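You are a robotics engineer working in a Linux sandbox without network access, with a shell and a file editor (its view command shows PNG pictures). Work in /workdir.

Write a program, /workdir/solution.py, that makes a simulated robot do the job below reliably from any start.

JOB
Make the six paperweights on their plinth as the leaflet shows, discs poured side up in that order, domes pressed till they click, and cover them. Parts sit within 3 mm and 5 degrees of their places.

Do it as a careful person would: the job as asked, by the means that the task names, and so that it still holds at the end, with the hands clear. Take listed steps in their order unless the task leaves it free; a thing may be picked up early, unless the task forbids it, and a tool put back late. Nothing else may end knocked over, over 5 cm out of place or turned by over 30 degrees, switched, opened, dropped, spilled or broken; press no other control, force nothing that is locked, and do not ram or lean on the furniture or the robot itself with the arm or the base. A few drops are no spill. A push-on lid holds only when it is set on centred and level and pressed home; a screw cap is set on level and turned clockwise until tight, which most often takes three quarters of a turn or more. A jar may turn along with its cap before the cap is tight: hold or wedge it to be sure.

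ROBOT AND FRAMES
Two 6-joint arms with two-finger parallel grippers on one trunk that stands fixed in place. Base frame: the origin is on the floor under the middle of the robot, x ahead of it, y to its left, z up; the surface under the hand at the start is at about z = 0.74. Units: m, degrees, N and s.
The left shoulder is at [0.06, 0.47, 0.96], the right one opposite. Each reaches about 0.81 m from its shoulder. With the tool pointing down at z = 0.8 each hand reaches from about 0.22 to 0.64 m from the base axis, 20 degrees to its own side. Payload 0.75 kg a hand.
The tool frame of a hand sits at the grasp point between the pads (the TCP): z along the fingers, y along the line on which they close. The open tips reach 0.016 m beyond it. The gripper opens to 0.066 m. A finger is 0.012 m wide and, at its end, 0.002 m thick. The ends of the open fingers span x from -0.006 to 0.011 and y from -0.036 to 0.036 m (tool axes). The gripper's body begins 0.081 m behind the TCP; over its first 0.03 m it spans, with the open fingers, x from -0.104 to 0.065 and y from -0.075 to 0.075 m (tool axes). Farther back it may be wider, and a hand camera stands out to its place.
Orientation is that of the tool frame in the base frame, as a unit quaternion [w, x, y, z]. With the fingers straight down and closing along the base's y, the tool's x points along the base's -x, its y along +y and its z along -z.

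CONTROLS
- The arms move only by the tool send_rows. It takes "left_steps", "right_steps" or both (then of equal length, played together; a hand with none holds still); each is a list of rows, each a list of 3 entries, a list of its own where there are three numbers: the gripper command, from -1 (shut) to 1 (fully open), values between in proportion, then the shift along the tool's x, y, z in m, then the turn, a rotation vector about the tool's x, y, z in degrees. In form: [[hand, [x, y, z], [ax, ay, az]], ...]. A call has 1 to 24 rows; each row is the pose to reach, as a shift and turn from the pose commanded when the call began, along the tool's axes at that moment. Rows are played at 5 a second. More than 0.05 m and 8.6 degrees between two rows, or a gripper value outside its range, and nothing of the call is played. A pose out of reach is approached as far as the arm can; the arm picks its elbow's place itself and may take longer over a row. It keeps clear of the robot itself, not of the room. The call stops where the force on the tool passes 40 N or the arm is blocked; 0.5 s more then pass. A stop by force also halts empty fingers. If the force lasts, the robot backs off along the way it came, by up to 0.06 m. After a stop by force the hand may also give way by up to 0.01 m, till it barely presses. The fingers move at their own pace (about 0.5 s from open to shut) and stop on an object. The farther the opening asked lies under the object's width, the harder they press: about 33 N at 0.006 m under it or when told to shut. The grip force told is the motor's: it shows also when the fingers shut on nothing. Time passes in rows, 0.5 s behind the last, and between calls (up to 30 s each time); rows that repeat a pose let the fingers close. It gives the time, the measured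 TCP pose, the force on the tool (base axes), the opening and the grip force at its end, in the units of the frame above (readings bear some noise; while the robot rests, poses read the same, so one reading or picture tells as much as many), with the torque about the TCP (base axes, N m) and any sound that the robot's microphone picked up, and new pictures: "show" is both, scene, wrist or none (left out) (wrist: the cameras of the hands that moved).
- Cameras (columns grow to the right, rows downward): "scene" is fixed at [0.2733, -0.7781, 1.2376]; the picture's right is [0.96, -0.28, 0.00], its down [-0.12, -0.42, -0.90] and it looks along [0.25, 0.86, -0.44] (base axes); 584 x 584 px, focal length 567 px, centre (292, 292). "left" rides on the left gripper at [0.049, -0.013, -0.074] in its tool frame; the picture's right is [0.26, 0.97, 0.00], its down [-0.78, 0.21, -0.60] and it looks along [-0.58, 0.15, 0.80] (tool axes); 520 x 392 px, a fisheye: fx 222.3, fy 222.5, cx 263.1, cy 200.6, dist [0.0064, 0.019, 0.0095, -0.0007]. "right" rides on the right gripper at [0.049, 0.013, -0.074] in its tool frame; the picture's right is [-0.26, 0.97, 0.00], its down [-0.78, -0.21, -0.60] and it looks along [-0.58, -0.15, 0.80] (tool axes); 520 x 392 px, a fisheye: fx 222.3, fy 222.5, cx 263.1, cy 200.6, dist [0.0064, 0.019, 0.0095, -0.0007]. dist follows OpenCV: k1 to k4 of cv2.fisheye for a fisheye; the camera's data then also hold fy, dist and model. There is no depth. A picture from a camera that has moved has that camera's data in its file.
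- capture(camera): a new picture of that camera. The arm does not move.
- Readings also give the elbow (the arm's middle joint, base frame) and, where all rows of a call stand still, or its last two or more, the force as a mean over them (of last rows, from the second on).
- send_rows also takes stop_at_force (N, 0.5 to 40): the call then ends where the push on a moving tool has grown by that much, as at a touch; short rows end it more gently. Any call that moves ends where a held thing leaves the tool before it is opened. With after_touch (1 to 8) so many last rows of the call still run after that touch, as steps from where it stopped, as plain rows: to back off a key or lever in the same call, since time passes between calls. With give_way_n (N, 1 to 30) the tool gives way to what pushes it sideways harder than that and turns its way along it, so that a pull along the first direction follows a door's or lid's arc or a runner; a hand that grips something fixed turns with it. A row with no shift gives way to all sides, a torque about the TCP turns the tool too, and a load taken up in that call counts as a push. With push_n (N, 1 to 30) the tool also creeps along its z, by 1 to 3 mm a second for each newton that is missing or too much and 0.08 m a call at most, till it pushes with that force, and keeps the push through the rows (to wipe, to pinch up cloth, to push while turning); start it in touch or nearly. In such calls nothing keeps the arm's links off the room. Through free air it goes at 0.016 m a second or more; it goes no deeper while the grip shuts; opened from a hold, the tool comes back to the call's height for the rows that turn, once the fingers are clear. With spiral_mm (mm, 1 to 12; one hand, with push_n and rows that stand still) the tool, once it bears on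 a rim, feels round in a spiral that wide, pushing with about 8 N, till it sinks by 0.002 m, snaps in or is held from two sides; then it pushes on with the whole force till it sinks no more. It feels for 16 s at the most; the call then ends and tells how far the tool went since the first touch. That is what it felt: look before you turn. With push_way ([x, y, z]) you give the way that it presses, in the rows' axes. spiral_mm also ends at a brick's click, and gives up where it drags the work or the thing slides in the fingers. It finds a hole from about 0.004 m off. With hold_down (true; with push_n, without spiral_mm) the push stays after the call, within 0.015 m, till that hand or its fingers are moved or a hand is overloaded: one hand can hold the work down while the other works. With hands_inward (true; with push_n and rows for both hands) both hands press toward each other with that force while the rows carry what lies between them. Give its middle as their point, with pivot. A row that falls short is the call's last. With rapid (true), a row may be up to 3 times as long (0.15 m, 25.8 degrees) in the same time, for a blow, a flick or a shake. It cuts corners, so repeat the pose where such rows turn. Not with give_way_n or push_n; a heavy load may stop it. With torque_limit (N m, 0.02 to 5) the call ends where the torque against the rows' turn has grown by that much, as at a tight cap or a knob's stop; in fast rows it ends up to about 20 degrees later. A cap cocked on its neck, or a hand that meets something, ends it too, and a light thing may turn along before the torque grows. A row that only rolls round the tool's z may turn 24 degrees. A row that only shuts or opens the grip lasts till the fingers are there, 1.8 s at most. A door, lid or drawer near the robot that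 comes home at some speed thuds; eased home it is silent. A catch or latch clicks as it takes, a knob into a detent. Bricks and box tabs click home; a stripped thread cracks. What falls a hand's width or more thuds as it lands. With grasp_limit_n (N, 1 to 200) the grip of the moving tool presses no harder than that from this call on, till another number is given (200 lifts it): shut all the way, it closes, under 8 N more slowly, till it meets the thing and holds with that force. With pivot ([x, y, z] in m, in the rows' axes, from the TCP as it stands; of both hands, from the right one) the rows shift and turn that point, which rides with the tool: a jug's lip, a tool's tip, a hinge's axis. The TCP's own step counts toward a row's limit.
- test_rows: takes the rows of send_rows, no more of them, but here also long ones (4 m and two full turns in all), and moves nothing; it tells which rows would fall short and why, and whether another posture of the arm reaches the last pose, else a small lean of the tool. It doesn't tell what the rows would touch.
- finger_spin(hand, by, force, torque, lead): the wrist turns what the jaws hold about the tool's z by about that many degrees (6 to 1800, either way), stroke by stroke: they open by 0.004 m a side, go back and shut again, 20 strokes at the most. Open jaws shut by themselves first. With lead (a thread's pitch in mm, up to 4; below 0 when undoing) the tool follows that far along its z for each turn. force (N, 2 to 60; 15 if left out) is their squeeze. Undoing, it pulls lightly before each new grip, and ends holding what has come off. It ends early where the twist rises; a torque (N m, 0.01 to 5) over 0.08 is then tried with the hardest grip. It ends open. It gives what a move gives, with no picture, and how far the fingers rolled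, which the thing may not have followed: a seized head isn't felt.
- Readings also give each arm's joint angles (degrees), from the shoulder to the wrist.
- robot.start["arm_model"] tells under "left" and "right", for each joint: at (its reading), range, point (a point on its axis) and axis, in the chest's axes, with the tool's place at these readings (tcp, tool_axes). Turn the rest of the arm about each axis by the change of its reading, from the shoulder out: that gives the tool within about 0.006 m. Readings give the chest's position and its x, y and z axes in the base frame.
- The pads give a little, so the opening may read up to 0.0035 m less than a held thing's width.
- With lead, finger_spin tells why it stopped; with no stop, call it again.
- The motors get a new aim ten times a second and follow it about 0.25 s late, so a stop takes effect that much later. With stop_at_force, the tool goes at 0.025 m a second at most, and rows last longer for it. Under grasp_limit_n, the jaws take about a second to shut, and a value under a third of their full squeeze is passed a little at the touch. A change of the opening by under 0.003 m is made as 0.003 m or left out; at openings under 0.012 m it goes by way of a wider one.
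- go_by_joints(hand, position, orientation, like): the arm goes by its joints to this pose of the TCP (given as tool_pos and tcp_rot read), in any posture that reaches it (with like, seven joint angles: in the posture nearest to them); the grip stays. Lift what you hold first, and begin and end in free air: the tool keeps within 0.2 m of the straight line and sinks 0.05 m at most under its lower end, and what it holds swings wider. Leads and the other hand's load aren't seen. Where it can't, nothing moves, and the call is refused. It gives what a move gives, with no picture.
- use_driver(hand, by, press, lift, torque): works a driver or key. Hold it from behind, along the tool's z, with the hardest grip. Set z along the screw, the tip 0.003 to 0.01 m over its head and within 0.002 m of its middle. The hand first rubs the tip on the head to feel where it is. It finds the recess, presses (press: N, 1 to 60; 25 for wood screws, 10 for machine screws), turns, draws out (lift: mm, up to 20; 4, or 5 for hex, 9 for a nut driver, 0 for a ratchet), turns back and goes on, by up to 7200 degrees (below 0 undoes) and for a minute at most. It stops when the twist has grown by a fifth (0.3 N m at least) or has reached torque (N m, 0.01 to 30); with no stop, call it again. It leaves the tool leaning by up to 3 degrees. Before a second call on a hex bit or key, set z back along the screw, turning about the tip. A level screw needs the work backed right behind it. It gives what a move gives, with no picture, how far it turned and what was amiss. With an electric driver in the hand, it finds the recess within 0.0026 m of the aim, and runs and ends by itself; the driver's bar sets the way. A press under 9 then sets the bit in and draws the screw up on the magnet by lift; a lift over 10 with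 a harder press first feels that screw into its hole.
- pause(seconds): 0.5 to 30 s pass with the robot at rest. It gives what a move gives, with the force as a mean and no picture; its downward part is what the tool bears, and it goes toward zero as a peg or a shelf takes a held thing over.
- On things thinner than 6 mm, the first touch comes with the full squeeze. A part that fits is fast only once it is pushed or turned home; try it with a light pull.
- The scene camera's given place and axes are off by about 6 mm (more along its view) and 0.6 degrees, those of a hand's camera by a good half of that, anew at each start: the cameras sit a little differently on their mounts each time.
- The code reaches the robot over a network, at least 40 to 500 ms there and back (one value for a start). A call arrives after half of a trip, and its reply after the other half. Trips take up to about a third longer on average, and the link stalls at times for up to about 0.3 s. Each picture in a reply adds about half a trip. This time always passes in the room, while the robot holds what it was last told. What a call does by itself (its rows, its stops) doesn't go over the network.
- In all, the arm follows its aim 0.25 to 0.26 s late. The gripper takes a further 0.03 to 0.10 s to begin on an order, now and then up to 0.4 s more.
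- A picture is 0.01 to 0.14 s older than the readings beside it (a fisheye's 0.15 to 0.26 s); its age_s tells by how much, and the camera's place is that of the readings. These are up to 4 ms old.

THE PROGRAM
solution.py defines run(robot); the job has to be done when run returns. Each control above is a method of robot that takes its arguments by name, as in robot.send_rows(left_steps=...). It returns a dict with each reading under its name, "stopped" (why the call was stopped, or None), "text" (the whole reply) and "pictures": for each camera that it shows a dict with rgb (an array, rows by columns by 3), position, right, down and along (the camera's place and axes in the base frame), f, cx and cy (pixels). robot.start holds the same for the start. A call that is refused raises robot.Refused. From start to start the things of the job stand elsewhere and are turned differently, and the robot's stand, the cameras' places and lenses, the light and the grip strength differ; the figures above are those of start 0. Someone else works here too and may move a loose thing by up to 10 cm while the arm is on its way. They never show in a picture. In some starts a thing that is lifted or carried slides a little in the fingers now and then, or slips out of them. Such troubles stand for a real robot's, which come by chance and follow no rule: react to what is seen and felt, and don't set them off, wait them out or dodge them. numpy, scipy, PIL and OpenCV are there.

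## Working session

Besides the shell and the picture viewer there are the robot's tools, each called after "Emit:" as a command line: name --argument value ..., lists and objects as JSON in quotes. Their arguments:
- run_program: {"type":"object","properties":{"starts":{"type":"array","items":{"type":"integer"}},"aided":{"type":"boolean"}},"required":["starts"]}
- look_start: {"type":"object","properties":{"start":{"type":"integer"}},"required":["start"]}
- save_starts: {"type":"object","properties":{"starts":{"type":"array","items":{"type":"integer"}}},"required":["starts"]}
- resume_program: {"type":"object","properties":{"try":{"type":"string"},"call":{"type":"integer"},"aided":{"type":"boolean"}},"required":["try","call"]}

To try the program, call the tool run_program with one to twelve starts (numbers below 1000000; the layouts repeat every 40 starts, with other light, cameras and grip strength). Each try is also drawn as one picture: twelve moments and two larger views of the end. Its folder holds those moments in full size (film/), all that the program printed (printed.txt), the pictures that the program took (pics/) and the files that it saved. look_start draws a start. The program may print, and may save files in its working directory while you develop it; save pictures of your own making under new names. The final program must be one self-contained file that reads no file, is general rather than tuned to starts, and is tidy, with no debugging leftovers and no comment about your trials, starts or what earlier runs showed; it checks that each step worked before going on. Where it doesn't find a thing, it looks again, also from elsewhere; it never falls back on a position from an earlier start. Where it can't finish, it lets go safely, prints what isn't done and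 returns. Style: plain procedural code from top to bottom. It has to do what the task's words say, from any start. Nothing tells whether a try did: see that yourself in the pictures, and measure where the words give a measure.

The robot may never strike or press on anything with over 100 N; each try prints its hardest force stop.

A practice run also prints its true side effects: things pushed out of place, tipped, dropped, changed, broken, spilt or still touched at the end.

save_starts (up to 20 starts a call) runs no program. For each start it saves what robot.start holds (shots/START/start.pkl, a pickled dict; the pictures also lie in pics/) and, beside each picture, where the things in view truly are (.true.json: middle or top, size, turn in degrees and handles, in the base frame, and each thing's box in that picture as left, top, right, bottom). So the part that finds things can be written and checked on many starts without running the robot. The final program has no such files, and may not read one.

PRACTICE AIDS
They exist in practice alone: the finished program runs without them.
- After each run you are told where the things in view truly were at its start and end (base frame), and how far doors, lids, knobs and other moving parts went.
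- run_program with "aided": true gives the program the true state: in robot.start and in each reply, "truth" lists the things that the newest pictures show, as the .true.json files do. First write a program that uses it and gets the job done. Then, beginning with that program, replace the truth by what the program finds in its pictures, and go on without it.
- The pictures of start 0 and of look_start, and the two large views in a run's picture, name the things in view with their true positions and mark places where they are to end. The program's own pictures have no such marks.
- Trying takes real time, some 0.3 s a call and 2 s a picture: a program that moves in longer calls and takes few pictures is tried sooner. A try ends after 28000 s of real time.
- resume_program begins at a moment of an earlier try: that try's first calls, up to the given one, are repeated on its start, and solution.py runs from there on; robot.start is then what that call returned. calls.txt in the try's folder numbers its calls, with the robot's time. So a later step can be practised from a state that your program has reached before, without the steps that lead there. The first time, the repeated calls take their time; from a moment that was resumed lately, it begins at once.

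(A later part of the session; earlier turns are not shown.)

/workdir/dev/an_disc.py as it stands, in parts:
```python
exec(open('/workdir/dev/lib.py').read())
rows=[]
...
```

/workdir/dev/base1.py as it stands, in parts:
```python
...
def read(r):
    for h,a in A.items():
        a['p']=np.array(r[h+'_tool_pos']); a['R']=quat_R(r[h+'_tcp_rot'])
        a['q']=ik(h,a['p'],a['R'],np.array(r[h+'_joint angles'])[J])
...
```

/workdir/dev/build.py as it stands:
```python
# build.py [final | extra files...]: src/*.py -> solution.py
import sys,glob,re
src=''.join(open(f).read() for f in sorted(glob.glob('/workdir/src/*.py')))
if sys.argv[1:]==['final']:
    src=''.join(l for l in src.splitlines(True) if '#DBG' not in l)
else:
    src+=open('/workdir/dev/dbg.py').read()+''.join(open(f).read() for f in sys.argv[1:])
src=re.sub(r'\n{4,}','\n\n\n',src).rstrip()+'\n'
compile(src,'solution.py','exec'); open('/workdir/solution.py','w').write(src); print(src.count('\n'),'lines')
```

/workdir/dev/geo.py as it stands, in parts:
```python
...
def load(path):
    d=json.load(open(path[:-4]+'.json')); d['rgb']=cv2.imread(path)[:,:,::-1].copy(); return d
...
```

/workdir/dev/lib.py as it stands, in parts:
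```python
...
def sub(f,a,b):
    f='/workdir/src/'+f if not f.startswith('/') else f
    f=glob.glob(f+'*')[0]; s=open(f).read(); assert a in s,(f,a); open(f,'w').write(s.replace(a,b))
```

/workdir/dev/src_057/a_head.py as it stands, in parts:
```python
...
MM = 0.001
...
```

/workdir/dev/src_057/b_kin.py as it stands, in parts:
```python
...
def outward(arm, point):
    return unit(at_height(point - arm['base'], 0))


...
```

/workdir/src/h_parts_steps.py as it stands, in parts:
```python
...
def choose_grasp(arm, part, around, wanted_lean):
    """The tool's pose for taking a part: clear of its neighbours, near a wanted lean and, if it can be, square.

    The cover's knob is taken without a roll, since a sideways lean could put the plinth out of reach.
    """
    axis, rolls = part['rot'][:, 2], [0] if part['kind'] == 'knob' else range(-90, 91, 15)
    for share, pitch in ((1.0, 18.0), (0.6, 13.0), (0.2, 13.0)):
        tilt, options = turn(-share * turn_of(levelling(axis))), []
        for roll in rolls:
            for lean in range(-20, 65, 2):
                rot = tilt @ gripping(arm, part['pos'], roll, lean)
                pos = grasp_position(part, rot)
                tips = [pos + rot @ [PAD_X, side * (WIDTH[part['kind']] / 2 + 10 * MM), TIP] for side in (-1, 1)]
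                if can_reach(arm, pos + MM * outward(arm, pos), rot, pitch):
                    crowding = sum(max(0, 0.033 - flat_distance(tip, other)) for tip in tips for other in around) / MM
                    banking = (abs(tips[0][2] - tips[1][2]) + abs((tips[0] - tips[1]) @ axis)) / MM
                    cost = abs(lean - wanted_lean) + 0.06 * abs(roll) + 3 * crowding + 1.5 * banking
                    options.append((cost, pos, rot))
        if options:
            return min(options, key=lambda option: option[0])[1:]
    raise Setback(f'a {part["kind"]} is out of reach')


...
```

```bash
cd /workdir; cat src/a_head.py src/b_kin.py src/f_motion.py
```

```text
"""Make six paperweights on their plinth, as the leaflet shows, and cover them.

The plinth is drawn to where both hands reach it upright, and serves as the gauge on which each arm
finds the errors of its joints. Every part is measured in the hand's camera before it is taken, again
in the hand over its place, and once more after it is let go. Lengths are in m, angles in degrees.
"""
import cv2
import numpy as np
from scipy import ndimage
from scipy.optimize import least_squares
from scipy.spatial.transform import Rotation

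MM = 0.001
UP = np.array([0.0, 0.0, 1.0])
TABLE_Z, PLATE_Z = 0.740, 0.765
TABLE_FROM = 0.197                               # the table's near edge
STAND_CLEARS = 0.266                             # from this x on, a hand gets down past the robot's stand
TRAVEL_Z = 0.835                                 # at this height the hand carries a part clear over the others
FREE_AIR_Z = 0.85                                # above it, neither the hand nor its load touches anything
TIP = 16 * MM                                    # how far the fingertips reach beyond the TCP
FULL_OPENING = 66 * MM
PAD_X = 3 * MM                                   # the middle of the fingertips along the tool's x
PADS = np.array([PAD_X, 0, TIP - 3.5 * MM])      # between the ends of the pads, which hold a part
FINGERTIPS = np.array([3.8 * MM, 0, TIP])        # where the shut fingers touch what is under them
# A finger in the tool's axes (mm), y counted from its pad: four corners about the tip, then the knuckle.
FINGER_OUTLINE = np.array([[-12.1, 2.4, -14], [-1.2, -0.6, 16], [8.9, -0.2, 16], [13.8, 16.2, -14],
                           [26, 25, -25], [32, 60, -35], [-10, 90, -75], [-40, 6, -70]])

PLATE_HALF = np.array([98.0, 65.0]) * MM         # the cream plate that holds the recesses
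PLINTH_HALF = np.array([108.0, 75.0]) * MM
RECESS_RADIUS, RECESS_DEPTH, LEDGE_DEPTH = 22.1 * MM, 3.4 * MM, 10 * MM
COVER_HALF, COVER_WALL, COVER_HEIGHT = np.array([102.5, 69.5]) * MM, 3 * MM, 48.5 * MM
COVER_WEIGHT = 2.2                               # N
KNOB_Z = 58 * MM                                 # the underside of the cover's knob, over the cover's foot
# The leaflet's view from above, in the plinth's axes (x to the right, y to the back), in working order.
PLACES = {'pink': (66, -33), 'blue': (0, -33), 'yellow': (-66, -33),
          'purple': (66, 33), 'orange': (0, 33), 'teal': (-66, 33)}
# The strips of the plate between two recesses, or a recess and its edge: their middle, direction and width (mm).
BRIDGES = ([((x, 0), 0, 22) for x in (-66, 0, 66)] + [((x, y), 0, 10) for x in (-66, 0, 66) for y in (-60, 60)]
           + [((x, y), 90, 22 if abs(x) < 66 else 10) for x in (-93, -33, 33, 93) for y in (-33, 33)])
HUES = {'pink': 328, 'blue': 220, 'yellow': 52, 'purple': 272, 'orange': 24, 'teal': 174}

# Round parts (mm): solids and hulls as (radius, bottom, top), and the circles that show as (radius, height).
SETTING_BODY = [(21.1, 0, 11.7), (18.1, 11.7, 18.6)]
SETTING_RIMS = [(21.1, 0), (21.1, 11.7), (18.1, 11.7), (18.1, 18.6), (15.9, 18.6)]
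SHAPES = {
    'setting': dict(solids=SETTING_BODY, hull=SETTING_BODY, circles=SETTING_RIMS + [(15.9, 10)], bore=15.9),
    'filled': dict(solids=SETTING_BODY, hull=SETTING_BODY, circles=SETTING_RIMS, bore=15.9),
    'dome': dict(solids=[(21.25, 0, 10.5)], hull=[(21.5, 0, 11), (16, 11, 17), (10, 17, 22)],
                 circles=[(21.25, 0), (21.4, 10.5), (17.35, 11.05)]),
    'disc': dict(solids=[(14.8, 0.8, 7)], hull=[(15, 0, 7)], circles=[(14.8, 0.8), (14.8, 7)]),
    'knob': dict(solids=[(6.5, -9, 0), (11, 0, 12)], hull=[(11, 0, 12)], circles=[(6.5, -9), (11, 0), (11, 12)]),
    'upturned setting': dict(solids=[(21.1, 0, 11), (20.3, 11, 11.7)], circles=[(21.1, 0), (20.3, 11.7)]),
    'upturned disc': dict(solids=[(14, 0, 7)], circles=[(14.8, 0), (14, 7)]),
    'upturned dome': dict(solids=[(21.6, 0, 10.5)], bore=19.2,
                          circles=[(21.6, 0), (21.6, 10.5), (19.2, 10.5), (19.2, 1.5), (17.35, 0)]),
}
WIDTH = {'setting': 42 * MM, 'dome': 44 * MM, 'disc': 30 * MM, 'knob': 22 * MM}
CLEAR = {'setting': 0.38, 'dome': 0.4, 'disc': 0.54, 'knob': 0.4}       # how well a part's edges show, at the least
# For the search from above: between which radii (mm) a part's rims lie, how high on it, and on what level.
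RIMS = {'setting': (15.5, 22, 12 * MM, 0.759), 'dome': (15.5, 22, 12 * MM, 0.759),
        'disc': (13.5, 16.5, 6 * MM, 0.759), 'knob': (9.5, 13.5, 7 * MM, 0.814)}
# How high the fingertips stand over the underside of what they grip.
TIP_HEIGHT = {'setting': 6 * MM, 'dome': 3.5 * MM, 'disc': 4.3 * MM, 'knob': -MM}
SEAT_HEIGHT = {'setting': 0.0, 'disc': 10 * MM, 'dome': 12 * MM}       # over the floor of the recess
MOUTH_HEIGHT = {'setting': RECESS_DEPTH, 'disc': 18 * MM, 'dome': 18 * MM}   # where it would catch
# Stroke by stroke, how far (mm) a part is aimed past its seat and under that mouth.
STROKES = {'setting': [(3, 4), (5.5, 4.8), (8, 5.7)], 'disc': [(1, 1.5), (2.5, 1.5), (4, 1.5)],
           'dome': [(3, 5.5), (5, 8), (5, 10.5)]}
# Where it may be let go (mm): so far under the mouth and past the seat at the least, and so far off it at the most.
READY = {'setting': (2.3, 0, 3.3), 'disc': (0.5, -1, 2.4), 'dome': (2.3, 0, 4.5)}
# A seated part: from what height (mm) it shows, by how much a level fit may fall short of a free one,
# and how far aside (mm), how high (mm) and how tilted it may look.
SEATED = {'setting': (3.4, 0.04, 3.3, 1.4, 4.5), 'disc': (6.5, 0.12, 4.5, 2.9, 8), 'dome': (-1, 0.04, 3.6, 3.9, 6.5)}
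# An upturned part: how high (mm) its band stands, and how far the hand leans to take it and to lay it down.
TURNING = {'setting': (6.9, -44, 62), 'disc': (0, -42, 58), 'dome': (11.5, -46, 62)}
TIPPING = 10.0                                   # a part goes in tipped, so that its low edge finds the way

# Where a hand looks for loose parts; y counts toward its own side.
SEARCH_SPOTS = {'setting': [(0.46, 0.24), (0.59, 0.22), (0.5, 0.38)],
                'dome': [(0.46, 0.38), (0.59, 0.38), (0.5, 0.24)],
                'disc': [(0.46, 0.25), (0.56, 0.25), (0.46, 0.38)],
                'knob': [(0.6, 0.25), (0.6, 0.36), (0.48, 0.25)]}
WIDER_SEARCH = [(0.35, 0.28), (0.42, 0.1), (0.56, 0.08), (0.28, 0.12), (0.3, 0.4)]

JOINTS = [0, 1, 3, 4, 5, 6]                      # waist, shoulder, elbow, forearm roll, wrist pitch, wrist roll
UPPER_ARM, FOREARM, WRIST = 0.306, 0.300, 0.200
STRETCH = 0.962                                  # beyond it, the joints' friction reads as a hard push
ELBOW_BENT = 66.0                                # the elbow's reading from which on it may turn fast under a load
SHOULDER_STOP = 80.0                             # the upper arm's largest angle from the vertical
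# How far a joint's aim has to lead it, turning up and turning down, and how that grows with its lever.
LEAD = np.array([[0.06, 0.34, -0.03, 0.14, 0.18, 0.18], [-0.16, 0.26, -0.75, -0.26, -0.11, -0.08]])
LEAD_PER_LEVER = np.array([[0, 1.5, 0, 0, 3.2, 0], [0, 4.4, 0, 0, 3.2, 0]])
STIFFNESS = np.array([38.0, 265.0, 227.0, 18.0, 37.0, 15.0])  # N m per radian


class Failed(Exception):
    """A step that could not be done."""


class Setback(Exception):
    """Something that calls for a new look and another try."""


class Slipped(Setback):
    """What was held has left the fingers."""


class BadGrip(Setback):
    """The held part has to be set down and taken anew."""


class PlinthMoved(Setback):
    """The plinth has to be looked for again."""


# ---------------------------------------------------------------- geometry

def turn(vector):
    """The rotation matrix of a rotation vector in radians."""
    return cv2.Rodrigues(np.asarray(vector, float))[0]


def turn_of(matrix):
    return Rotation.from_matrix(matrix).as_rotvec()


def yawed(angle):
    return turn(UP * np.radians(angle))


def yaw_of(matrix):
    return np.degrees(np.arctan2(matrix[1, 0], matrix[0, 0]))


def wrapped(angle, period=360.0):
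    return (angle + period / 2) % period - period / 2


def unit(vectors):
    return vectors / (np.linalg.norm(vectors, axis=-1, keepdims=True) + 1e-12)


def squared_up(columns):
    """The rotation matrix nearest to three roughly orthogonal axes."""
    u, _, vt = np.linalg.svd(np.array(columns, float).T)
    return u @ vt


def tilt_of(rot):
    return float(np.degrees(np.arccos(np.clip(rot[2, 2], -1, 1))))


def levelling(axis):
    """The least rotation that sets an axis upright."""
    return turn(unit(np.cross(axis, UP)) * np.arccos(np.clip(axis[2], -1, 1)))


def flat_distance(a, b):
    return float(np.hypot(a[0] - b[0], a[1] - b[1]))


def at_height(point, z):
    return np.array([point[0], point[1], z])


# ---------------------------------------------------------------- the arms' geometry

def make_arm(start, name):
    model = start['arm_model'][name]
    arm = dict(name=name, axis=unit(np.array(model['axis'], float))[JOINTS], point=np.array(model['point'])[JOINTS],
               zero=np.array(model['at'], float)[JOINTS], tcp=np.array(model['tcp']),
               tcp_axes=squared_up(model['tool_axes']), chest=np.array(start['chest position']),
               errors=np.zeros(6), lead=LEAD.copy(), load=np.zeros(6), sightings=[],
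               grip=1.0, held=None, clicked=False, anchored=False, wary=False)
    arm['base'] = arm['chest'] + arm['point'][0]
    read_arm(arm, start)
    arm['aim'] = arm['joints'].copy()
    picture = start['pictures'][name]
    pos, rot = tool_pose(arm)
    arm['eye'] = rot.T @ (picture['position'] - pos)
    arm['eye_axes'] = rot.T @ squared_up([picture['right'], picture['down'], picture['along']])
    arm['backdrop'] = make_view(arm, picture)['image']
    return arm


def chain(arm, joints):
    """The tool's position and rotation at these joint angles, and its motion per degree of each."""
    rot, pos, axes, points = np.eye(3), arm['chest'], [], []
    for axis, point, angle in zip(arm['axis'], arm['point'], joints - arm['zero']):
        axes.append(rot @ axis)
        points.append(rot @ point + pos)
        step = turn(axis * np.radians(angle))
        pos = pos + rot @ (point - step @ point)
        rot = rot @ step
    pos = pos + rot @ arm['tcp']
    return pos, rot @ arm['tcp_axes'], np.radians(np.hstack([np.cross(axes, pos - np.array(points)), axes]).T)


def solve_joints(arm, pos, rot, joints):
    """The joint angles near the given ones that put the tool at this pose."""
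    for _ in range(40):
        now, axes, jacobian = chain(arm, joints)
        miss = np.r_[pos - now, turn_of(rot @ axes.T)]
        if np.abs(miss).max() < 2e-6:
            break
        step = np.linalg.lstsq(jacobian, miss, rcond=None)[0]
        joints = joints + step / max(1.0, np.abs(step).max() / 15)
    return joints


def solve_point(arm, point, to, joints):
    """The joint angles that take a point of the tool to a place by the waist, shoulder and wrist pitch alone."""
    joints, used = joints.copy(), [0, 1, 4]
    for _ in range(6):
        pos, rot, jacobian = chain(arm, joints)
        moves = jacobian[:3] + np.cross(jacobian[3:].T, rot @ point).T
        joints[used] += np.linalg.solve(moves[:, used], to - pos - rot @ point)
    return joints


def read_arm(arm, reply):
    """Take the joint angles from a reply, refined by the tool's pose, since both are rounded."""
    name = arm['name']
    joints = np.array(reply[name + '_joint angles'])[JOINTS]
    pos, rot, jacobian = chain(arm, joints)
    told = Rotation.from_quat(np.roll(reply[name + '_tcp_rot'], -1)).as_matrix()
    miss = np.r_[reply[name + '_tool_pos'] - pos, turn_of(told @ rot.T), np.zeros(6)]
    noise = np.repeat([0.1 * MM, np.radians(0.05), 0.035, 0.035], 3)
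    effects = np.vstack([jacobian, np.eye(6)])
    arm['joints'] = joints + np.linalg.lstsq(effects / noise[:, None], miss / noise, rcond=None)[0]
    arm['opening'] = reply[name + '_opening']


def tool_pose(arm):
    """Where the tool truly is, as far as the errors of the joints are known."""
    return chain(arm, arm['joints'] + arm['errors'])[:2]


def holds_cover(arm):
    return bool(arm['held']) and arm['held']['kind'] == 'knob'


def bearing(arm, point):
    return np.degrees(np.arctan2(point[1] - arm['base'][1], point[0] - arm['base'][0]))


def outward(arm, point):
    return unit(at_height(point - arm['base'], 0))


def pointing_down(arm, point, roll=0.0, lean=0.0):
    """The tool's rotation over a point: the camera toward the shoulder, then rolled, then leaning outward."""
    return yawed(bearing(arm, point)) @ turn([0, -np.radians(lean), 0]) @ yawed(roll) @ np.diag([-1.0, 1.0, -1.0])


def gripping(arm, point, roll=0.0, lean=0.0):
    """Like pointing_down, but leaning about the line on which the fingers close, so that this stays level."""
    return yawed(roll) @ pointing_down(arm, point, 0.0, lean)


def attitude(arm, point, rot):
    """The roll and the lean for which pointing_down comes nearest to a rotation."""
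    local = yawed(-bearing(arm, point)) @ rot @ np.diag([-1.0, 1.0, -1.0])
    return yaw_of(local), np.degrees(np.arcsin(-local[0, 2]))


def can_reach(arm, pos, rot, pitch=-90.0):
    """Whether the arm reaches a pose with the shoulder short of its stop and the wrist pitched down so far."""
    wrist = pos - WRIST * rot[:, 2] - arm['chest'] - arm['point'][1]
    span = np.linalg.norm(wrist)
    if span > STRETCH * (UPPER_ARM + FOREARM):
        return False
    bend = np.arccos((UPPER_ARM ** 2 + span ** 2 - FOREARM ** 2) / (2 * UPPER_ARM * span))
    shoulder, ahead = np.arccos(wrist[2] / span) - bend, unit(at_height(wrist, 0))
    forearm = unit(wrist - UPPER_ARM * (np.sin(shoulder) * ahead + np.cos(shoulder) * UP))
    under = np.cross(np.cross(UP, ahead), forearm)
    return np.degrees(shoulder) - arm['errors'][1] < SHOULDER_STOP and under @ rot[:, 2] >= np.sin(np.radians(pitch))


def least_lean(arm, point, roll=0.0):
    return next((lean for lean in range(50) if can_reach(arm, point, pointing_down(arm, point, roll, lean))), 50)


def within_reach(arm, pos, rot):
    """A position, drawn in toward the shoulder by as little as brings it within reach."""
    places = [pos - back * MM * outward(arm, pos) for back in range(0, 200, 2)]
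    return next((place for place in places if can_reach(arm, place, rot)), pos)

# ---------------------------------------------------------------- moving

def steps_between(arm, first, last):
    """Joint aims that lead from one to another, no farther apart than a row may step."""
    (pos, rot, _), (to, axes, _) = chain(arm, first), chain(arm, last)
    if np.linalg.norm(to - pos) < 0.046 and np.linalg.norm(turn_of(rot.T @ axes)) < 0.14:
        return [last]
    return steps_between(arm, first, (first + last) / 2) + steps_between(arm, (first + last) / 2, last)


def play(robot, arm, aims, grip=None, look=False, **options):
    """Send joint aims to the arm as rows. Gives the last reply."""
    arm['grip'] = arm['grip'] if grip is None else float(np.clip(grip, -1, 1))
    steps = [arm['aim']]
    for aim in aims + [aims[-1]] * 2 * look:
        steps += steps_between(arm, steps[-1], aim)
    for first in range(1, len(steps), 24):
        pos, rot, _ = chain(arm, arm['aim'])
        poses = [chain(arm, aim) for aim in steps[first:first + 24]]
        rows = [[arm['grip'], (rot.T @ (to - pos)).tolist(), np.degrees(turn_of(rot.T @ axes)).tolist()]
                for to, axes, _ in poses]
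        show = 'wrist' if look and first + 24 >= len(steps) else 'none'
        reply = robot.send_rows(**{arm['name'] + '_steps': rows}, show=show, **options)
        read_arm(arm, reply)
        arm['aim'] = steps[first + len(rows) - 1]
        trace(arm, reply)  #DBG
        arm['clicked'] |= 'snap' in reply['text'] or 'click' in reply['text']
        if reply['stopped']:
            arm.update(aim=arm['joints'].copy(), load=np.zeros(6), anchored=False)
            break
    if arm['held'] and (arm['opening'] < arm['held']['width'] - 6 * MM or 'left the tool' in str(reply['stopped'])):
        arm['held'] = None
        raise Slipped('a part slipped from the fingers')
    return reply


def anchor(robot, arm):
    """Command the arm's aim outright. Rows count from the commanded pose, which is unknown at first or after a stop."""
    pos, rot, _ = chain(arm, arm['aim'])
    try:
        reply = robot.go_by_joints(hand=arm['name'], position=pos.tolist(), like=np.insert(arm['aim'], 2, 0.0).tolist(),
                                   orientation=np.roll(Rotation.from_matrix(rot).as_quat(), 1).tolist())
    except robot.Refused:
        note('ANCHOR REFUSED')  #DBG
        return
    note('ANCHOR', arm['name'], np.array(reply[arm['name'] + '_joint angles'])[JOINTS] - arm['joints'])  #DBG
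    read_arm(arm, reply)
    trace(arm, reply)  #DBG
    arm['anchored'] = not reply['stopped']


def swing(robot, arm, pos, rot, pitch):
    """Go to a pose by the joints, with the wrist pitched to about this angle; rows do not get past a straight wrist."""
    arm['aim'] = solve_joints(arm, pos, rot, np.r_[arm['joints'][:3], 0, pitch, 0]) - arm['errors']
    anchor(robot, arm)
    if np.abs(arm['joints'] - arm['aim']).max() > 5:
        arm.update(aim=arm['joints'].copy(), anchored=False)
        raise Failed('the wrist did not swing over')


def leads_at(arm, joints):
    return arm['lead'] + LEAD_PER_LEVER * np.degrees(chain(arm, joints)[2][2])


def relax(robot, arm, look=False):
    """Take the push off the tool where it stands, so that it does not spring forward when it lets go."""
    arm['load'] = np.zeros(6)
    return play(robot, arm, [arm['joints'] + leads_at(arm, arm['joints']).mean(0)] * 2, look=look)


def slowed(joints, path):
    """Cut a path finer where the elbow is nearly straight, since there its friction at speed reads as a hard push."""
    steps = [joints]
    for joints in path:
        count = 1 + int(abs(joints[2] - steps[-1][2]) / 1.2) * (min(joints[2], steps[-1][2]) < ELBOW_BENT)
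        steps += list(np.linspace(steps[-1], joints, count + 1)[1:])
    return steps[1:]


def follow(robot, arm, path, grip=None, look=False, push=None):
    """Lead the joints along a path of readings, each aimed ahead by what its friction holds back.

    With push, the tool is in touch with something and is to bear on it with that force (N, base axes).
    In free air, what the joints miss corrects their leads; a wide miss means that a row fell short.
    """
    if not arm['anchored'] and tool_pose(arm)[0][2] > FREE_AIR_Z:
        anchor(robot, arm)
    path = slowed(arm['joints'], path) if holds_cover(arm) or arm['wary'] else path
    force = (0 * UP if push is None else push) + COVER_WEIGHT * UP * holds_cover(arm)
    load = np.degrees(np.degrees(force @ chain(arm, path[-1])[2][:3]) / STIFFNESS)
    aim, last, way, aims = arm['aim'] - arm['load'], arm['joints'], np.zeros(6), []
    run = np.zeros(6)  #DBG
    for index, joints in enumerate(path):
        moving = np.abs(joints - last) > 0.03
        run = np.where(moving & (np.sign(joints - last) != way), 0, run) + np.abs(joints - last) * moving  #DBG
        way, last = np.where(moving, np.sign(joints - last), way), np.where(moving, joints, last)
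        aim = np.where(moving, joints + np.where(way > 0, *leads_at(arm, joints)), aim)
        aims.append(aim + arm['load'] + (load - arm['load']) * min(1, (index + 1) / min(3, len(path))))
    arm['load'] = load
    reply = play(robot, arm, aims, grip, look)
    miss = arm['joints'] - path[-1]
    if push is None:
        if reply['stopped']:
            arm['wary'] = True
            raise Setback('the arm was stopped on its way')
        if np.abs(miss).max() > 1.7:
            note('DRIFT', miss)  #DBG
            arm['anchored'] = False
        else:
            arm['lead'] = arm['lead'] - 0.3 * np.clip(miss, -0.6, 0.6) * [way > 0, way < 0]
    keep('move', hand=arm['name'], joints=arm['joints'], aim=arm['aim'], way=way, run=run, free=push is None, anchored=arm['anchored'], cover=bool(np.any(force)), opening=arm['opening'], step=path[-1] - path[max(-3, -len(path))])  #DBG
    note('   miss', miss, (chain(arm, arm['joints'])[0] - chain(arm, path[-1])[0]) @ yawed(bearing(arm, tool_pose(arm)[0])) / MM, DBG['force'])  #DBG
    return reply


def path_through(arm, poses, stride):
    """Joint readings along straight lines through true tool poses, slowing toward the end."""
    pos, rot = tool_pose(arm)
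    joints, path = arm['joints'] + arm['errors'], []
    for index, (to, axes) in enumerate(poses):
        twist = turn_of(axes @ rot.T)
        count = int(max(1, np.ceil(np.linalg.norm(to - pos) / stride), np.ceil(np.linalg.norm(twist) / 0.11)))
        shares = list(np.arange(1, count + 1) / count)
        if index == len(poses) - 1:
            shares[-1:] = [1 - 0.45 / count, 1 - 0.15 / count, 1]
        for share in shares:
            joints = solve_joints(arm, pos + share * (to - pos), turn(share * twist) @ rot, joints)
            path.append(joints - arm['errors'])
        pos, rot = to, axes
    return path


def move(robot, arm, poses, grip=None, look=False, stride=0.03, push=None):
    return follow(robot, arm, path_through(arm, poses, stride), grip, look, push)


def ease(robot, arm, point, to, look=False, push=None):
    """Take a point of the tool a short way. The elbow, which moves in jerks, stays."""
    step = solve_point(arm, point, to, arm['joints'] + arm['errors']) - arm['errors'] - arm['joints']
    return follow(robot, arm, [arm['joints'] + share * step for share in (0.3, 0.6, 0.85, 1.0)], look=look, push=push)


def settle(robot, arm, point, to, slack):
    """Ease a point of the tool to a place till it is about within a slack: outward, sideways and in height (mm)."""
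    for share in (1.0, 1.1, 1.25, 1.4, 1.6):
        pos, rot = tool_pose(arm)
        if (np.abs((pos + rot @ point - to) @ yawed(bearing(arm, to))) < share * np.array(slack) * MM).all():
            break
        ease(robot, arm, point, to)


def travel(robot, arm, pos, rot, grip=None, look=False, height=TRAVEL_Z):
    """Go to a pose, by way of a safe height unless it is close by. The wrist rolls the way that keeps it in range."""
    now, axes = tool_pose(arm)
    if not arm['anchored'] and now[2] < FREE_AIR_Z:
        move(robot, arm, [(within_reach(arm, at_height(now, FREE_AIR_Z + 0.015), axes), axes)], push=0 * UP)
        now, axes = tool_pose(arm)
    z = max(height * (flat_distance(now, pos) > 0.02), min(now[2], pos[2]))
    first = within_reach(arm, at_height(now, max(z, now[2])), axes)
    last = within_reach(arm, at_height(pos, max(z, pos[2])), rot)
    (roll, lean), (new_roll, new_lean) = attitude(arm, now, axes), attitude(arm, pos, rot)
    count = int(max(1, np.ceil(flat_distance(now, pos) / 0.06), np.ceil(abs(new_roll - roll) / 40)))
    poses = [(first, axes)] if now[2] < z - 2 * MM else []
    for share in np.arange(1, count) / count:
        point = first + share * (last - first)
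        between = roll + share * (new_roll - roll)
        slant = max(lean + share * (new_lean - lean), least_lean(arm, point, between))
        poses.append((point, pointing_down(arm, point, between, slant)))
    return move(robot, arm, poses + [(last, rot)] * bool(pos[2] < z - MM) + [(pos, rot)], grip, look)


def set_opening(robot, arm, opening, look=False, **options):
    return play(robot, arm, [arm['aim']] * 2, grip_for(opening), look, **options)


def grip_for(opening):
    return 2 * opening / FULL_OPENING - 1


def view_of(robot, arm, reply):
    """The picture that came with a reply, or else a new one."""
    picture = reply['pictures'].get(arm['name']) or robot.capture(camera=arm['name'])['pictures'][arm['name']]
    view = dict(make_view(arm, picture), reply=reply)
    keep_view(arm, view, picture, reply)  #DBG
    return view


def look_at(robot, arm, point, distance, lean=0.0, roll=0.0, ahead=5.0):
    """Take a picture with a point in the clear part of it, below the fingers."""
    sight = np.array([-np.sin(np.radians(ahead)), 0, np.cos(np.radians(ahead))])
    for slant in np.arange(lean, 60, 4):
        rot = pointing_down(arm, point, roll, slant)
        pos = point - rot @ (arm['eye'] + distance * sight)
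        if can_reach(arm, pos, rot):
            break
    return view_of(robot, arm, travel(robot, arm, pos, rot, None if arm['held'] else 1.0, look=True, height=0.86))


def park(robot, arm):
    pos = at_height(arm['base'] + [0.26, 0, 0], 0.98)
    travel(robot, arm, pos, pointing_down(arm, pos), height=0.93)
```

```bash
cd /workdir; cat src/e_parts.py; cat dev/res.py dev/exp17.py dev/exp28.py dev/dbg.py dev/lib.py; cat /tmp/c.py
```

```text
# ---------------------------------------------------------------- finding the round parts

def colours_at(view, fit, radius, z, near_side=False):
    """The colours on a circle of a fitted part, as far as they are in view."""
    ring = circle_edges(radius * MM, z * MM, 36)[:, :3] @ fit['rot'].T
    keep = is_free(view, ring + fit['pos'])
    if near_side:
        keep &= unit(at_height(view['pos'] - fit['pos'], 0)) @ ring.T > 0.3 * radius * MM
    return sample(view['image'], project(view, ring + fit['pos']))[0][keep]


def warmth(colours):
    """About 0 for steel, 0.4 for wood and 1 for brass."""
    return np.log((colours[..., 0] + 8) / (colours[..., 2] + 8))


def pattern(view, fit, radius, z):
    """How much a part's upper face varies beyond smooth shading, as a share of its brightness."""
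    cells = np.stack(np.meshgrid(*[np.arange(-20, 21, 1.5)] * 2), -1).reshape(-1, 2)
    points = np.c_[cells, np.full(len(cells), z)] * MM @ fit['rot'].T + fit['pos']
    keep = (np.hypot(*cells.T) < radius) & is_free(view, points)
    if keep.sum() < 60:
        return 1.0
    colours, cells = sample(view['image'], project(view, points))[0][keep], cells[keep]
    terms = np.c_[np.ones(len(cells)), cells, cells ** 2, cells.prod(1)]
    rest = colours - terms @ np.linalg.lstsq(terms, colours, rcond=None)[0]
    return float(np.abs(rest).mean(0).max() / colours.mean())


def name_part(view, fit):
    """What a fitted round thing is, by its colours: a setting, a dome, a disc's colour, the cover's knob, or None."""
    if fit['kind'] == 'knob':
        colours = np.vstack([colours_at(view, fit, 9, 12)] + [colours_at(view, fit, 11, z, True) for z in (3, 8)])
        fit['tone'] = np.percentile(warmth(colours), [30, 75]) if len(colours) else 0  #DBG
        return 'knob' if len(colours) > 30 and np.percentile(warmth(colours), 75) > 0.62 else None
    if fit['kind'] == 'disc':
        top = [colours_at(view, fit, radius, 7) for radius in (5, 9, 12.5)]
        colours = np.vstack(top + [colours_at(view, fit, 15, 4.5, True)])
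        if len(colours) < 40:
            return None
        hue, saturation, _ = cv2.cvtColor(np.clip(colours[None], 0, 255) / 255, cv2.COLOR_RGB2HSV)[0].T
        vivid = saturation >= np.percentile(saturation, 70)
        mean = (saturation * np.exp(1j * np.radians(hue)))[vivid].mean()
        hue = np.degrees(np.angle(mean))
        fit['tone'] = (hue % 360, abs(mean))  #DBG
        brass = 36 < hue < 48 and pattern(view, fit, 10, 7) < 0.03
        return None if brass or abs(mean) < 0.2 else min(HUES, key=lambda colour: abs(wrapped(hue - HUES[colour])))
    ring = np.vstack([colours_at(view, fit, 20, 11.5), colours_at(view, fit, 21.3, 8, True)])
    middle = np.vstack([colours_at(view, fit, r, 15) for r in (7, 13)])
    if min(len(ring), len(middle)) < 16:
        return None
    fit['tone'] = (np.percentile(warmth(ring), 70), np.median(warmth(middle)))  #DBG
    yellowness = np.percentile(1 - (ring[:, 2] + 8) / (ring[:, 1] + 8), 70)
    if yellowness > 0.33 and np.percentile(warmth(ring), 70) > np.median(warmth(middle)) + 0.33:
        return 'dome'
    return 'setting' if np.median(warmth(middle)) < 0.27 else None


def round_spots(view, centre, radii, z):
    """The places on a level about which edges run in circles between two radii (mm), the clearest first."""
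    step = 1.25 * MM
    colours, seen, cells = top_view(view, centre, (0.2, 0.2), z, step)
    colours = cv2.GaussianBlur(colours, (0, 0), 0.8)
    slope = cv2.Sobel(colours, -1, 0, 1) / 8 + 1j * cv2.Sobel(colours, -1, 1, 0) / 8
    doubled = (slope ** 2).mean(2) / ((np.abs(slope) ** 2).mean(2) + 6) * seen
    grid = np.add.outer(np.arange(-20, 21), 1j * np.arange(-20, 21)) * step / MM
    ring = (np.abs(grid) >= radii[0]) & (np.abs(grid) <= radii[1])
    kernel = ring * np.exp(2j * np.angle(grid)) / ring.sum()
    score = sum(cv2.filter2D(np.float32(part(doubled)), -1, np.float32(part(kernel))) for part in (np.real, np.imag))
    peaks = (score == ndimage.maximum_filter(score, 25)) & (score > 0.22)
    return cells[peaks][np.argsort(-score[peaks])[:20]]


def fit_tipped(view, level, place):
    """Fit a part anew as if it leant on something, to any side, with its rim where a level fit has it."""
    fits, rim = [], RIMS[level['kind']][2]
    for side in range(0, 360, 60):
        rot, tilts = turn(np.radians(18) * yawed(side)[:, 0]), spread_of([7, 7, 0], [0, 0, 0])
        tilts[:, 3:] = np.cross(rim * rot[:, 2], tilts[:, :3])
        pos = level['pos'] + rim * (UP - rot[:, 2])
        fits.append(fit_part(view, level['kind'], pos, rot, np.vstack([tilts, place]), tries=12000))
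    return fits


def busyness(view, fit):
    """How mottled the ground round a fitted part is, from 0 to 1. On a mottled ground, any model finds edges."""
    ring = circle_edges(WIDTH[fit['kind']] / 2 + 8 * MM, 0, 40)[:, :3] + fit['pos']
    colours = sample(view['image'], project(view, ring))[0][is_free(view, ring) & in_sight(view, ring, [fit])]
    steps = np.abs(np.diff(np.log(colours + 8), axis=0)).max(1)
    return float(np.clip((np.median(steps) - 0.07) / 0.07, 0, 1)) if len(steps) > 8 else 0.0


def measure_part(view, kind, pos, rot, doubt, tries=6000, slack=2.5, thorough=False, upturned=False):
    """Fit and name a part, level if that explains the picture, or else tilted. Its place is least sure along doubt."""
    shape = 'upturned ' * upturned + kind
    place = np.vstack([spread_of([0, 0, 0], [slack, slack, 1.5]), np.r_[0, 0, 0, doubt]])
    level = fit_part(view, shape, pos, np.eye(3), np.vstack([spread_of([1, 1, 0], [0, 0, 0]), place]), tries=tries)
    tilted = [fit_part(view, shape, pos, rot, np.vstack([spread_of([12, 12, 0], [0, 0, 0]), place]), tries=2 * tries)]
    if thorough and level['quality'] < CLEAR[kind] + 0.12:
        tilted += fit_tipped(view, level, place)
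    fit = max(tilted, key=lambda fit: fit['quality'])
    fit = dict(fit if fit['quality'] > level['quality'] + 0.04 else level, kind=kind, upturned=upturned)
    return dict(fit, name=name_part(view, fit), quality=fit['quality'] - 0.2 * busyness(view, fit),
                doubt=unit(fit['pos'] - view['pos']) * np.linalg.norm(doubt))


def inspect_part(view, kind, pos, rot, doubt):
    """Measure a part from close by and tell which side is up: a disc's and a setting's undersides are plain."""
    fit = measure_part(view, kind, pos, rot, doubt, 30000, 3.3, thorough=True)
    fit['pattern'] = pattern(view, fit, 12, 7)  #DBG
    if kind == 'knob' or kind == 'disc' and pattern(view, fit, 12, 7) > 0.04:
        return fit
    other = measure_part(view, kind, fit['pos'], np.eye(3), 6 * MM * unit(doubt), 15000, upturned=True)
    fit['pattern'] = other['pattern'] = (fit['pattern'], pattern(view, other, 17, 11.7), fit['quality'], other['quality'])  #DBG
    if kind == 'setting':
        plain = pattern(view, other, 17, 11.7) < 0.035
        return other if plain and other['quality'] > max(fit['quality'] + 0.1, 0.58) else fit
    return other if kind == 'disc' or other['quality'] > fit['quality'] - 0.03 else fit


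def is_clear(fit, margin=0.0):
    """Whether a fit shows a part of its kind clearly enough to believe it."""
    named = fit['name'] in HUES if fit['kind'] == 'disc' else fit['name'] == fit['kind']
    return named and fit['count'] > 30 and fit['quality'] > CLEAR[fit['kind']] + margin


def is_on(plinth, point, margin=0.0):
    return (np.abs((point - plinth[0]) @ plinth[1])[:2] < PLINTH_HALF + margin).all()


def find_parts(view, centre, kind, plinth):
    """Fit a part of a kind to every round thing that a picture shows about a place."""
    *radii, rim, level = RIMS[kind]
    fits = []
    for spot in round_spots(view, centre, radii, level):
        sight = unit(spot - view['pos'])
        raised = spot + sight * (0.012 if kind == 'knob' else 0.009 + rim) / sight[2]
        pos = (raised if is_on(plinth, raised) else spot) - rim * UP
        doubt, tries, slack = (10, 9000, 4.0) if kind == 'knob' else (7, 3000, 2.5)
        fits.append(measure_part(view, kind, pos, np.eye(3), doubt * MM * sight, tries, slack))
    return [fit for fit in fits if fit['name'] and fit['count'] > 30]
def resume(robot,name,call):
    with open('/workdir/runs/%s/views.pkl'%name,'rb') as f:
        while True:
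            e=pickle.load(f)
            if e.get('tag')=='state' and e['call']==call: break
    DBG['call']=call; job=e['job']
    if 'arms' not in job: job['arms']=e['arms']
    for a in job['arms'].values(): read_arm(a,robot.start); a.setdefault('clicked',False); a.setdefault('wary',False)
    if 'feet' not in job: job['feet']={c:at_height(m['setting'],0) for c,m in job['made'].items()}; job['made']={c:list(m) for c,m in job['made'].items()}
    return job
def run(robot):
    job=resume(robot,RUN,CALL); arm=job['arms']['right']
    try:
        add_cover(robot,arm,job)
    except (Failed,Setback) as e: print('FAILED',e)
    park(robot,arm)
def run(robot):
    job = resume(robot, RUN, CALL)
    arm = job['arms']['right' if KIND == 'disc' else 'left']
    for colour in PLACES:
        if KIND not in job['made'].get(colour, []):
            break
    if FLIP:
        job['mistaken'], job['in the way'] = [], []
        take(robot, arm, job, find_part(robot, arm, job, KIND, colour if KIND == 'disc' else KIND), 0)
        real = SHAPES['upturned ' + KIND], 0, dict(TURNING)
        SHAPES['upturned ' + KIND] = SHAPES[KIND]
        TURNING[KIND] = (0,) + TURNING[KIND][1:]
        turn_over(robot, arm, job, colour if KIND == 'disc' else KIND)
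        SHAPES['upturned ' + KIND] = real[0]
        TURNING.update(real[2])
    add_part(robot, arm, job, KIND, colour)
    park(robot, arm)

import pickle, os, time
np.set_printoptions(precision=2, suppress=True, linewidth=220)
DBG = dict(log=open('log.txt', 'w'), views=open('views.pkl', 'wb'), n=0, call=0, truth=[], tag='')
def fmt(x):
    if isinstance(x, (float, np.floating)): return '%.3g' % x if abs(x) < 1 else '%.1f' % x
    if isinstance(x, (tuple, list)): return '(' + ' '.join(fmt(y) for y in x) + ')'
    if isinstance(x, np.ndarray) and x.ndim == 1: return '[' + ' '.join('%.2f' % y if abs(y) < 10 else '%.1f' % y for y in x) + ']'
    return str(x)
def note(*a): print('c%d v%d' % (DBG['call'], DBG['n'] - 1), *[fmt(x) for x in a], file=DBG['log'], flush=True)
def trace(arm, reply):
    DBG['call'] += 1
    DBG['force'] = reply[arm['name'] + '_contact_force']
    DBG['truth'] = reply.get('truth', DBG['truth'])
    extra = [l for l in reply['text'].split('\n') if not l.strip().startswith(('left', 'right', 'chest', 'clock', 'stops so far')) and l.strip() and 'picture' not in l and len(l) < 300]
    if reply['stopped'] or extra: note('REPLY', reply['stopped'], extra, reply[arm['name'] + '_contact_force'])
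def keep_view(arm, view, picture, reply):
    if DBG.get('last') is picture: DBG['n'] -= 1
    DBG['last'] = picture
    light = {k: v for k, v in arm.items() if k not in ('backdrop', 'sightings')}
    pic = dict(picture, rgb=cv2.imencode('.png', picture['rgb'])[1])
    pickle.dump(dict(n=DBG['n'], call=DBG['call'], arm=light, picture=pic, truth=reply.get('truth'), clock=reply.get('clock')), DBG['views']); DBG['views'].flush()
    DBG['n'] += 1
def keep(tag, **things):
    pickle.dump(dict(tag=tag, n=DBG['n'] - 1, **things), DBG['views']); DBG['views'].flush()
# offline loader: the program's sources as one namespace, and helpers to look at fits
import glob,pickle,json,sys,os,time
for _f in sorted(glob.glob('/workdir/src/*.py')): exec(compile(open(_f).read(),_f,'exec'))
np.set_printoptions(precision=2,suppress=True,linewidth=200)
def old_run(name):
    return pickle.load(open(f'/workdir/runs/{name}/log.pkl','rb'))
def overlay(view,fits,S=3,box=None,text='',size=None):
    im=np.clip(view['image'],0,255).astype(np.uint8)
    px=[project(view,f['edges'][:,:3]@f['rot'].T+f['pos']) for f in fits if f and 'edges' in f]
    if box is None: box=(0,0,520,392)
    elif np.isscalar(box):
        c=((px[0].max(0)+px[0].min(0))/2).astype(int) if px else (260,196)
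        x0=int(np.clip(c[0]-box,0,520-2*box)); y0=int(np.clip(c[1]-box,0,392-2*box)); box=(x0,y0,x0+2*box,y0+2*box)
    x0,y0,x1,y1=box
    im=cv2.resize(im[y0:y1,x0:x1],None,fx=S,fy=S,interpolation=cv2.INTER_CUBIC)
    for p,col in zip(px,[(255,0,0),(0,200,0),(0,80,255),(255,0,255),(0,255,255),(255,255,0)]*5):
        for u in (p-[x0,y0]+0.5)*S: cv2.circle(im,(int(u[0]),int(u[1])),1,col,-1)
    im=im[::-1,::-1].copy(); cv2.putText(im,str(text),(3,14),0,0.5,(0,255,255),1); return im
def sheet(ims,nc,out='/workdir/v/a.png'):
    h=max(i.shape[0] for i in ims); w=max(i.shape[1] for i in ims)
    ims=[np.pad(i,((0,h-i.shape[0]),(0,w-i.shape[1]),(0,0))) for i in ims]
    while len(ims)%nc: ims.append(ims[0]*0)
    cv2.imwrite(out,np.vstack([np.hstack(ims[i:i+nc]) for i in range(0,len(ims),nc)])[:,:,::-1])
def note(*a): print(*a)
def keep(*a,**k): pass
def load_run(name):
    d=glob.glob(f'/workdir/runs/{name}*')[0]; V={}; K=[]
    with open(d+'/views.pkl','rb') as f:
        while True:
            try: e=pickle.load(f)
            except Exception: break
            if 'tag' in e: K.append(e)
            else: V[e['n']]=e
    return V,K
def get_view(e):
    v=make_view(e['arm'],dict(e['picture'],rgb=cv2.imdecode(e['picture']['rgb'],1))); v['truth']=e['truth']; v['arm']=e['arm']; return v
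DBG={}
def sub(f,a,b):
    f='/workdir/src/'+f if not f.startswith('/') else f
    f=glob.glob(f+'*')[0]; s=open(f).read(); assert a in s,(f,a); open(f,'w').write(s.replace(a,b))
RUN='054_start122'; CALL=386
```

```bash
cd /workdir; python3 - <<'E'
exec(open('/workdir/dev/lib.py').read())
sub('h_','''    The cover's knob is taken without a roll, since a sideways lean could put the plinth out of reach.
    """
    axis, rolls = part['rot'][:, 2], [0] if part['kind'] == 'knob' else range(-90, 91, 15)
''','''    The cover's knob is taken without a roll, since a sideways lean could put the plinth out of reach,
    and well short of a straight arm, which cannot draw in such a load.
    """
    axis = part['rot'][:, 2]
    rolls, spare = ([0], 20 * MM) if part['kind'] == 'knob' else (range(-90, 91, 15), MM)
''')
sub('h_','pos + MM * outward(arm, pos), rot, pitch)','pos + spare * outward(arm, pos), rot, pitch)')
E
grep -n "=====\|SETBACK\|REPLY" runs/057_start162/log.txt | tail -30; python3 dev/build.py dev/res.py /tmp/c.py dev/exp17.py; cat /tmp/c.py
```

```text
681:c376 v122 ===== cover
692:c384 v125 REPLY stopped in row 4 (right hand): the force on the tool passed its limit at 40 N (the readings are from after the stop); the commanded pose is now the measured one (stopped in row 4 (right hand): the force on the tool passed its limit at 40 N (the readings are from after the stop); the commanded pose is now the measured one) (-23.2 -8.9 -0.4)
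693:c384 v125 SETBACK the arm was stopped on its way
694:c384 v125 ===== cover
695:c385 v125 REPLY stopped in row 4 (right hand): the force on the tool passed its limit at 40 N (the readings are from after the stop); the commanded pose is now the measured one (stopped in row 4 (right hand): the force on the tool passed its limit at 40 N (the readings are from after the stop); the commanded pose is now the measured one) (-3.9 -1.3 -1.2)
696:c385 v125 SETBACK the arm was stopped on its way
697:c385 v125 ===== cover
698:c386 v125 REPLY stopped in row 4 (right hand): the force on the tool passed its limit at 40 N (the readings are from after the stop); the commanded pose is now the measured one (stopped in row 4 (right hand): the force on the tool passed its limit at 40 N (the readings are from after the stop); the commanded pose is now the measured one) (5.1 1.8 -0.3)
699:c386 v125 SETBACK the arm was stopped on its way
700:c386 v125 ===== cover
701:c387 v125 REPLY stopped in row 4 (right hand): the force on the tool passed its limit at 40 N (the readings are from after the stop); the commanded pose is now the measured one (stopped in row 4 (right hand): the force on the tool passed its limit at 40 N (the readings are from after the stop); the commanded pose is now the measured one) (-9.9 -3.1 0)
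702:c387 v125 SETBACK the arm was stopped on its way
703:c387 v125 ===== cover
704:c388 v125 REPLY stopped in row 4 (right hand): the force on the tool passed its limit at 40 N (the readings are from after the stop); the commanded pose is now the measured one (stopped in row 4 (right hand): the force on the tool passed its limit at 40 N (the readings are from after the stop); the commanded pose is now the measured one) (-8.5 -3.7 -1.0)
705:c388 v125 SETBACK the arm was stopped on its way
706:c388 v125 ===== cover
707:c389 v125 REPLY stopped in row 4 (right hand): the force on the tool passed its limit at 40 N (the readings are from after the stop); the commanded pose is now the measured one (stopped in row 4 (right hand): the force on the tool passed its limit at 40 N (the readings are from after the stop); the commanded pose is now the measured one) (-8.2 -2.5 -1.1)
708:c389 v125 SETBACK the arm was stopped on its way
709:c389 v125 ===== cover
710:c390 v125 REPLY stopped in row 4 (right hand): the force on the tool passed its limit at 40 N (the readings are from after the stop); the commanded pose is now the measured one (stopped in row 4 (right hand): the force on the tool passed its limit at 40 N (the readings are from after the stop); the commanded pose is now the measured one) (3.3 2.0 -1.5)
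711:c390 v125 SETBACK the arm was stopped on its way
712:c390 v125 ===== cover
713:c391 v125 REPLY stopped in row 4 (right hand): the force on the tool passed its limit at 40 N (the readings are from after the stop); the commanded pose is now the measured one (stopped in row 4 (right hand): the force on the tool passed its limit at 40 N (the readings are from after the stop); the commanded pose is now the measured one) (-2.4 -1.5 -0.2)
714:c391 v125 SETBACK the arm was stopped on its way
716:c393 v125 REPLY stopped in row 5 (right hand): the force on the tool passed its limit at 40 N (the readings are from after the stop); the commanded pose is now the measured one (stopped in row 5 (right hand): the force on the tool passed its limit at 40 N (the readings are from after the stop); the commanded pose is now the measured one) (7.1 2.2 0)
717:c393 v125 SETBACK the arm was stopped on its way
718:c394 v125 REPLY stopped in row 5 (right hand): the force on the tool passed its limit at 40 N (the readings are from after the stop); the commanded pose is now the measured one (stopped in row 5 (right hand): the force on the tool passed its limit at 40 N (the readings are from after the stop); the commanded pose is now the measured one) (10.0 2.9 -0.5)
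719:c394 v125 SETBACK the arm was stopped on its way
720:c395 v125 REPLY stopped in row 4 (right hand): the force on the tool passed its limit at 40 N (the readings are from after the stop); the commanded pose is now the measured one (stopped in row 4 (right hand): the force on the tool passed its limit at 40 N (the readings are from after the stop); the commanded pose is now the measured one) (10.6 2.9 -0.3)
721:c395 v125 SETBACK the arm was stopped on its way
1803 lines
RUN='054_start122'; CALL=386
```

Emit:
resume_program --try "054_start122" --call 386

```text
start 122: the program ran to its end; ended at 1054 s after 71 calls; force stops 0; side effects: none; picture: runs/058_start122/film.png
truly, at the start (base frame, m): slate plinth middle [0.533, 0.018, 0.752], turned -162.0 degrees; metal setting middle [0.553, 0.274, 0.758], turned -90.0 degrees; teal poured disc middle [0.54, -0.307, 0.759], turned -90.0 degrees; metal setting middle [0.553, 0.202, 0.758], turned -90.0 degrees; orange poured disc middle [0.598, -0.307, 0.759], turned -90.0 degrees; metal setting middle [0.625, 0.274, 0.758], turned -90.0 degrees; purple poured disc middle [0.54, -0.183, 0.759], turned -90.0 degrees; metal setting middle [0.634, 0.192, 0.758], turned 149.0 degrees; yellow poured disc middle [0.598, -0.245, 0.759], turned -90.0 degrees; metal setting middle [0.697, 0.274, 0.758], turned -90.0 degrees; blue poured disc middle [0.598, -0.183, 0.759], turned -90.0 degrees; metal setting middle [0.725, 0.194, 0.758], turned 44.0 degrees; pink poured disc middle [0.54, -0.245, 0.759], turned -90.0 degrees; clear cover middle [0.723, -0.245, 0.784], turned -90.0 degrees; glass dome middle [0.521, 0.418, 0.76], turned -135.0 degrees; glass dome middle [0.508, 0.343, 0.758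], turned 126.0 degrees
truly, at the end (base frame, m): slate plinth middle [0.33, 0.002, 0.752], turned -157.0 degrees; metal setting middle [0.256, 0.006, 0.77], turned -135.0 degrees; teal poured disc middle [0.404, -0.002, 0.775], turned -56.0 degrees; metal setting middle [0.317, 0.031, 0.77], turned -120.0 degrees; orange poured disc middle [0.343, -0.029, 0.775], turned -50.0 degrees; metal setting middle [0.38, 0.057, 0.77], turned -124.0 degrees; purple poured disc middle [0.284, -0.054, 0.775], turned -14.0 degrees; metal setting middle [0.283, -0.054, 0.77], turned 107.0 degrees; yellow poured disc middle [0.38, 0.058, 0.775], turned -55.0 degrees; metal setting middle [0.343, -0.028, 0.77], turned -133.0 degrees; blue poured disc middle [0.317, 0.031, 0.775], turned -55.0 degrees; metal setting middle [0.403, -0.002, 0.77], turned 3.0 degrees; pink poured disc middle [0.255, 0.006, 0.775], turned -48.0 degrees; clear cover middle [0.33, 0.002, 0.791], turned 23.0 degrees; glass dome middle [0.256, 0.006, 0.784], turned 167.0 degrees; glass dome middle [0.317, 0.031, 0.784], turned 70.0 degrees
```

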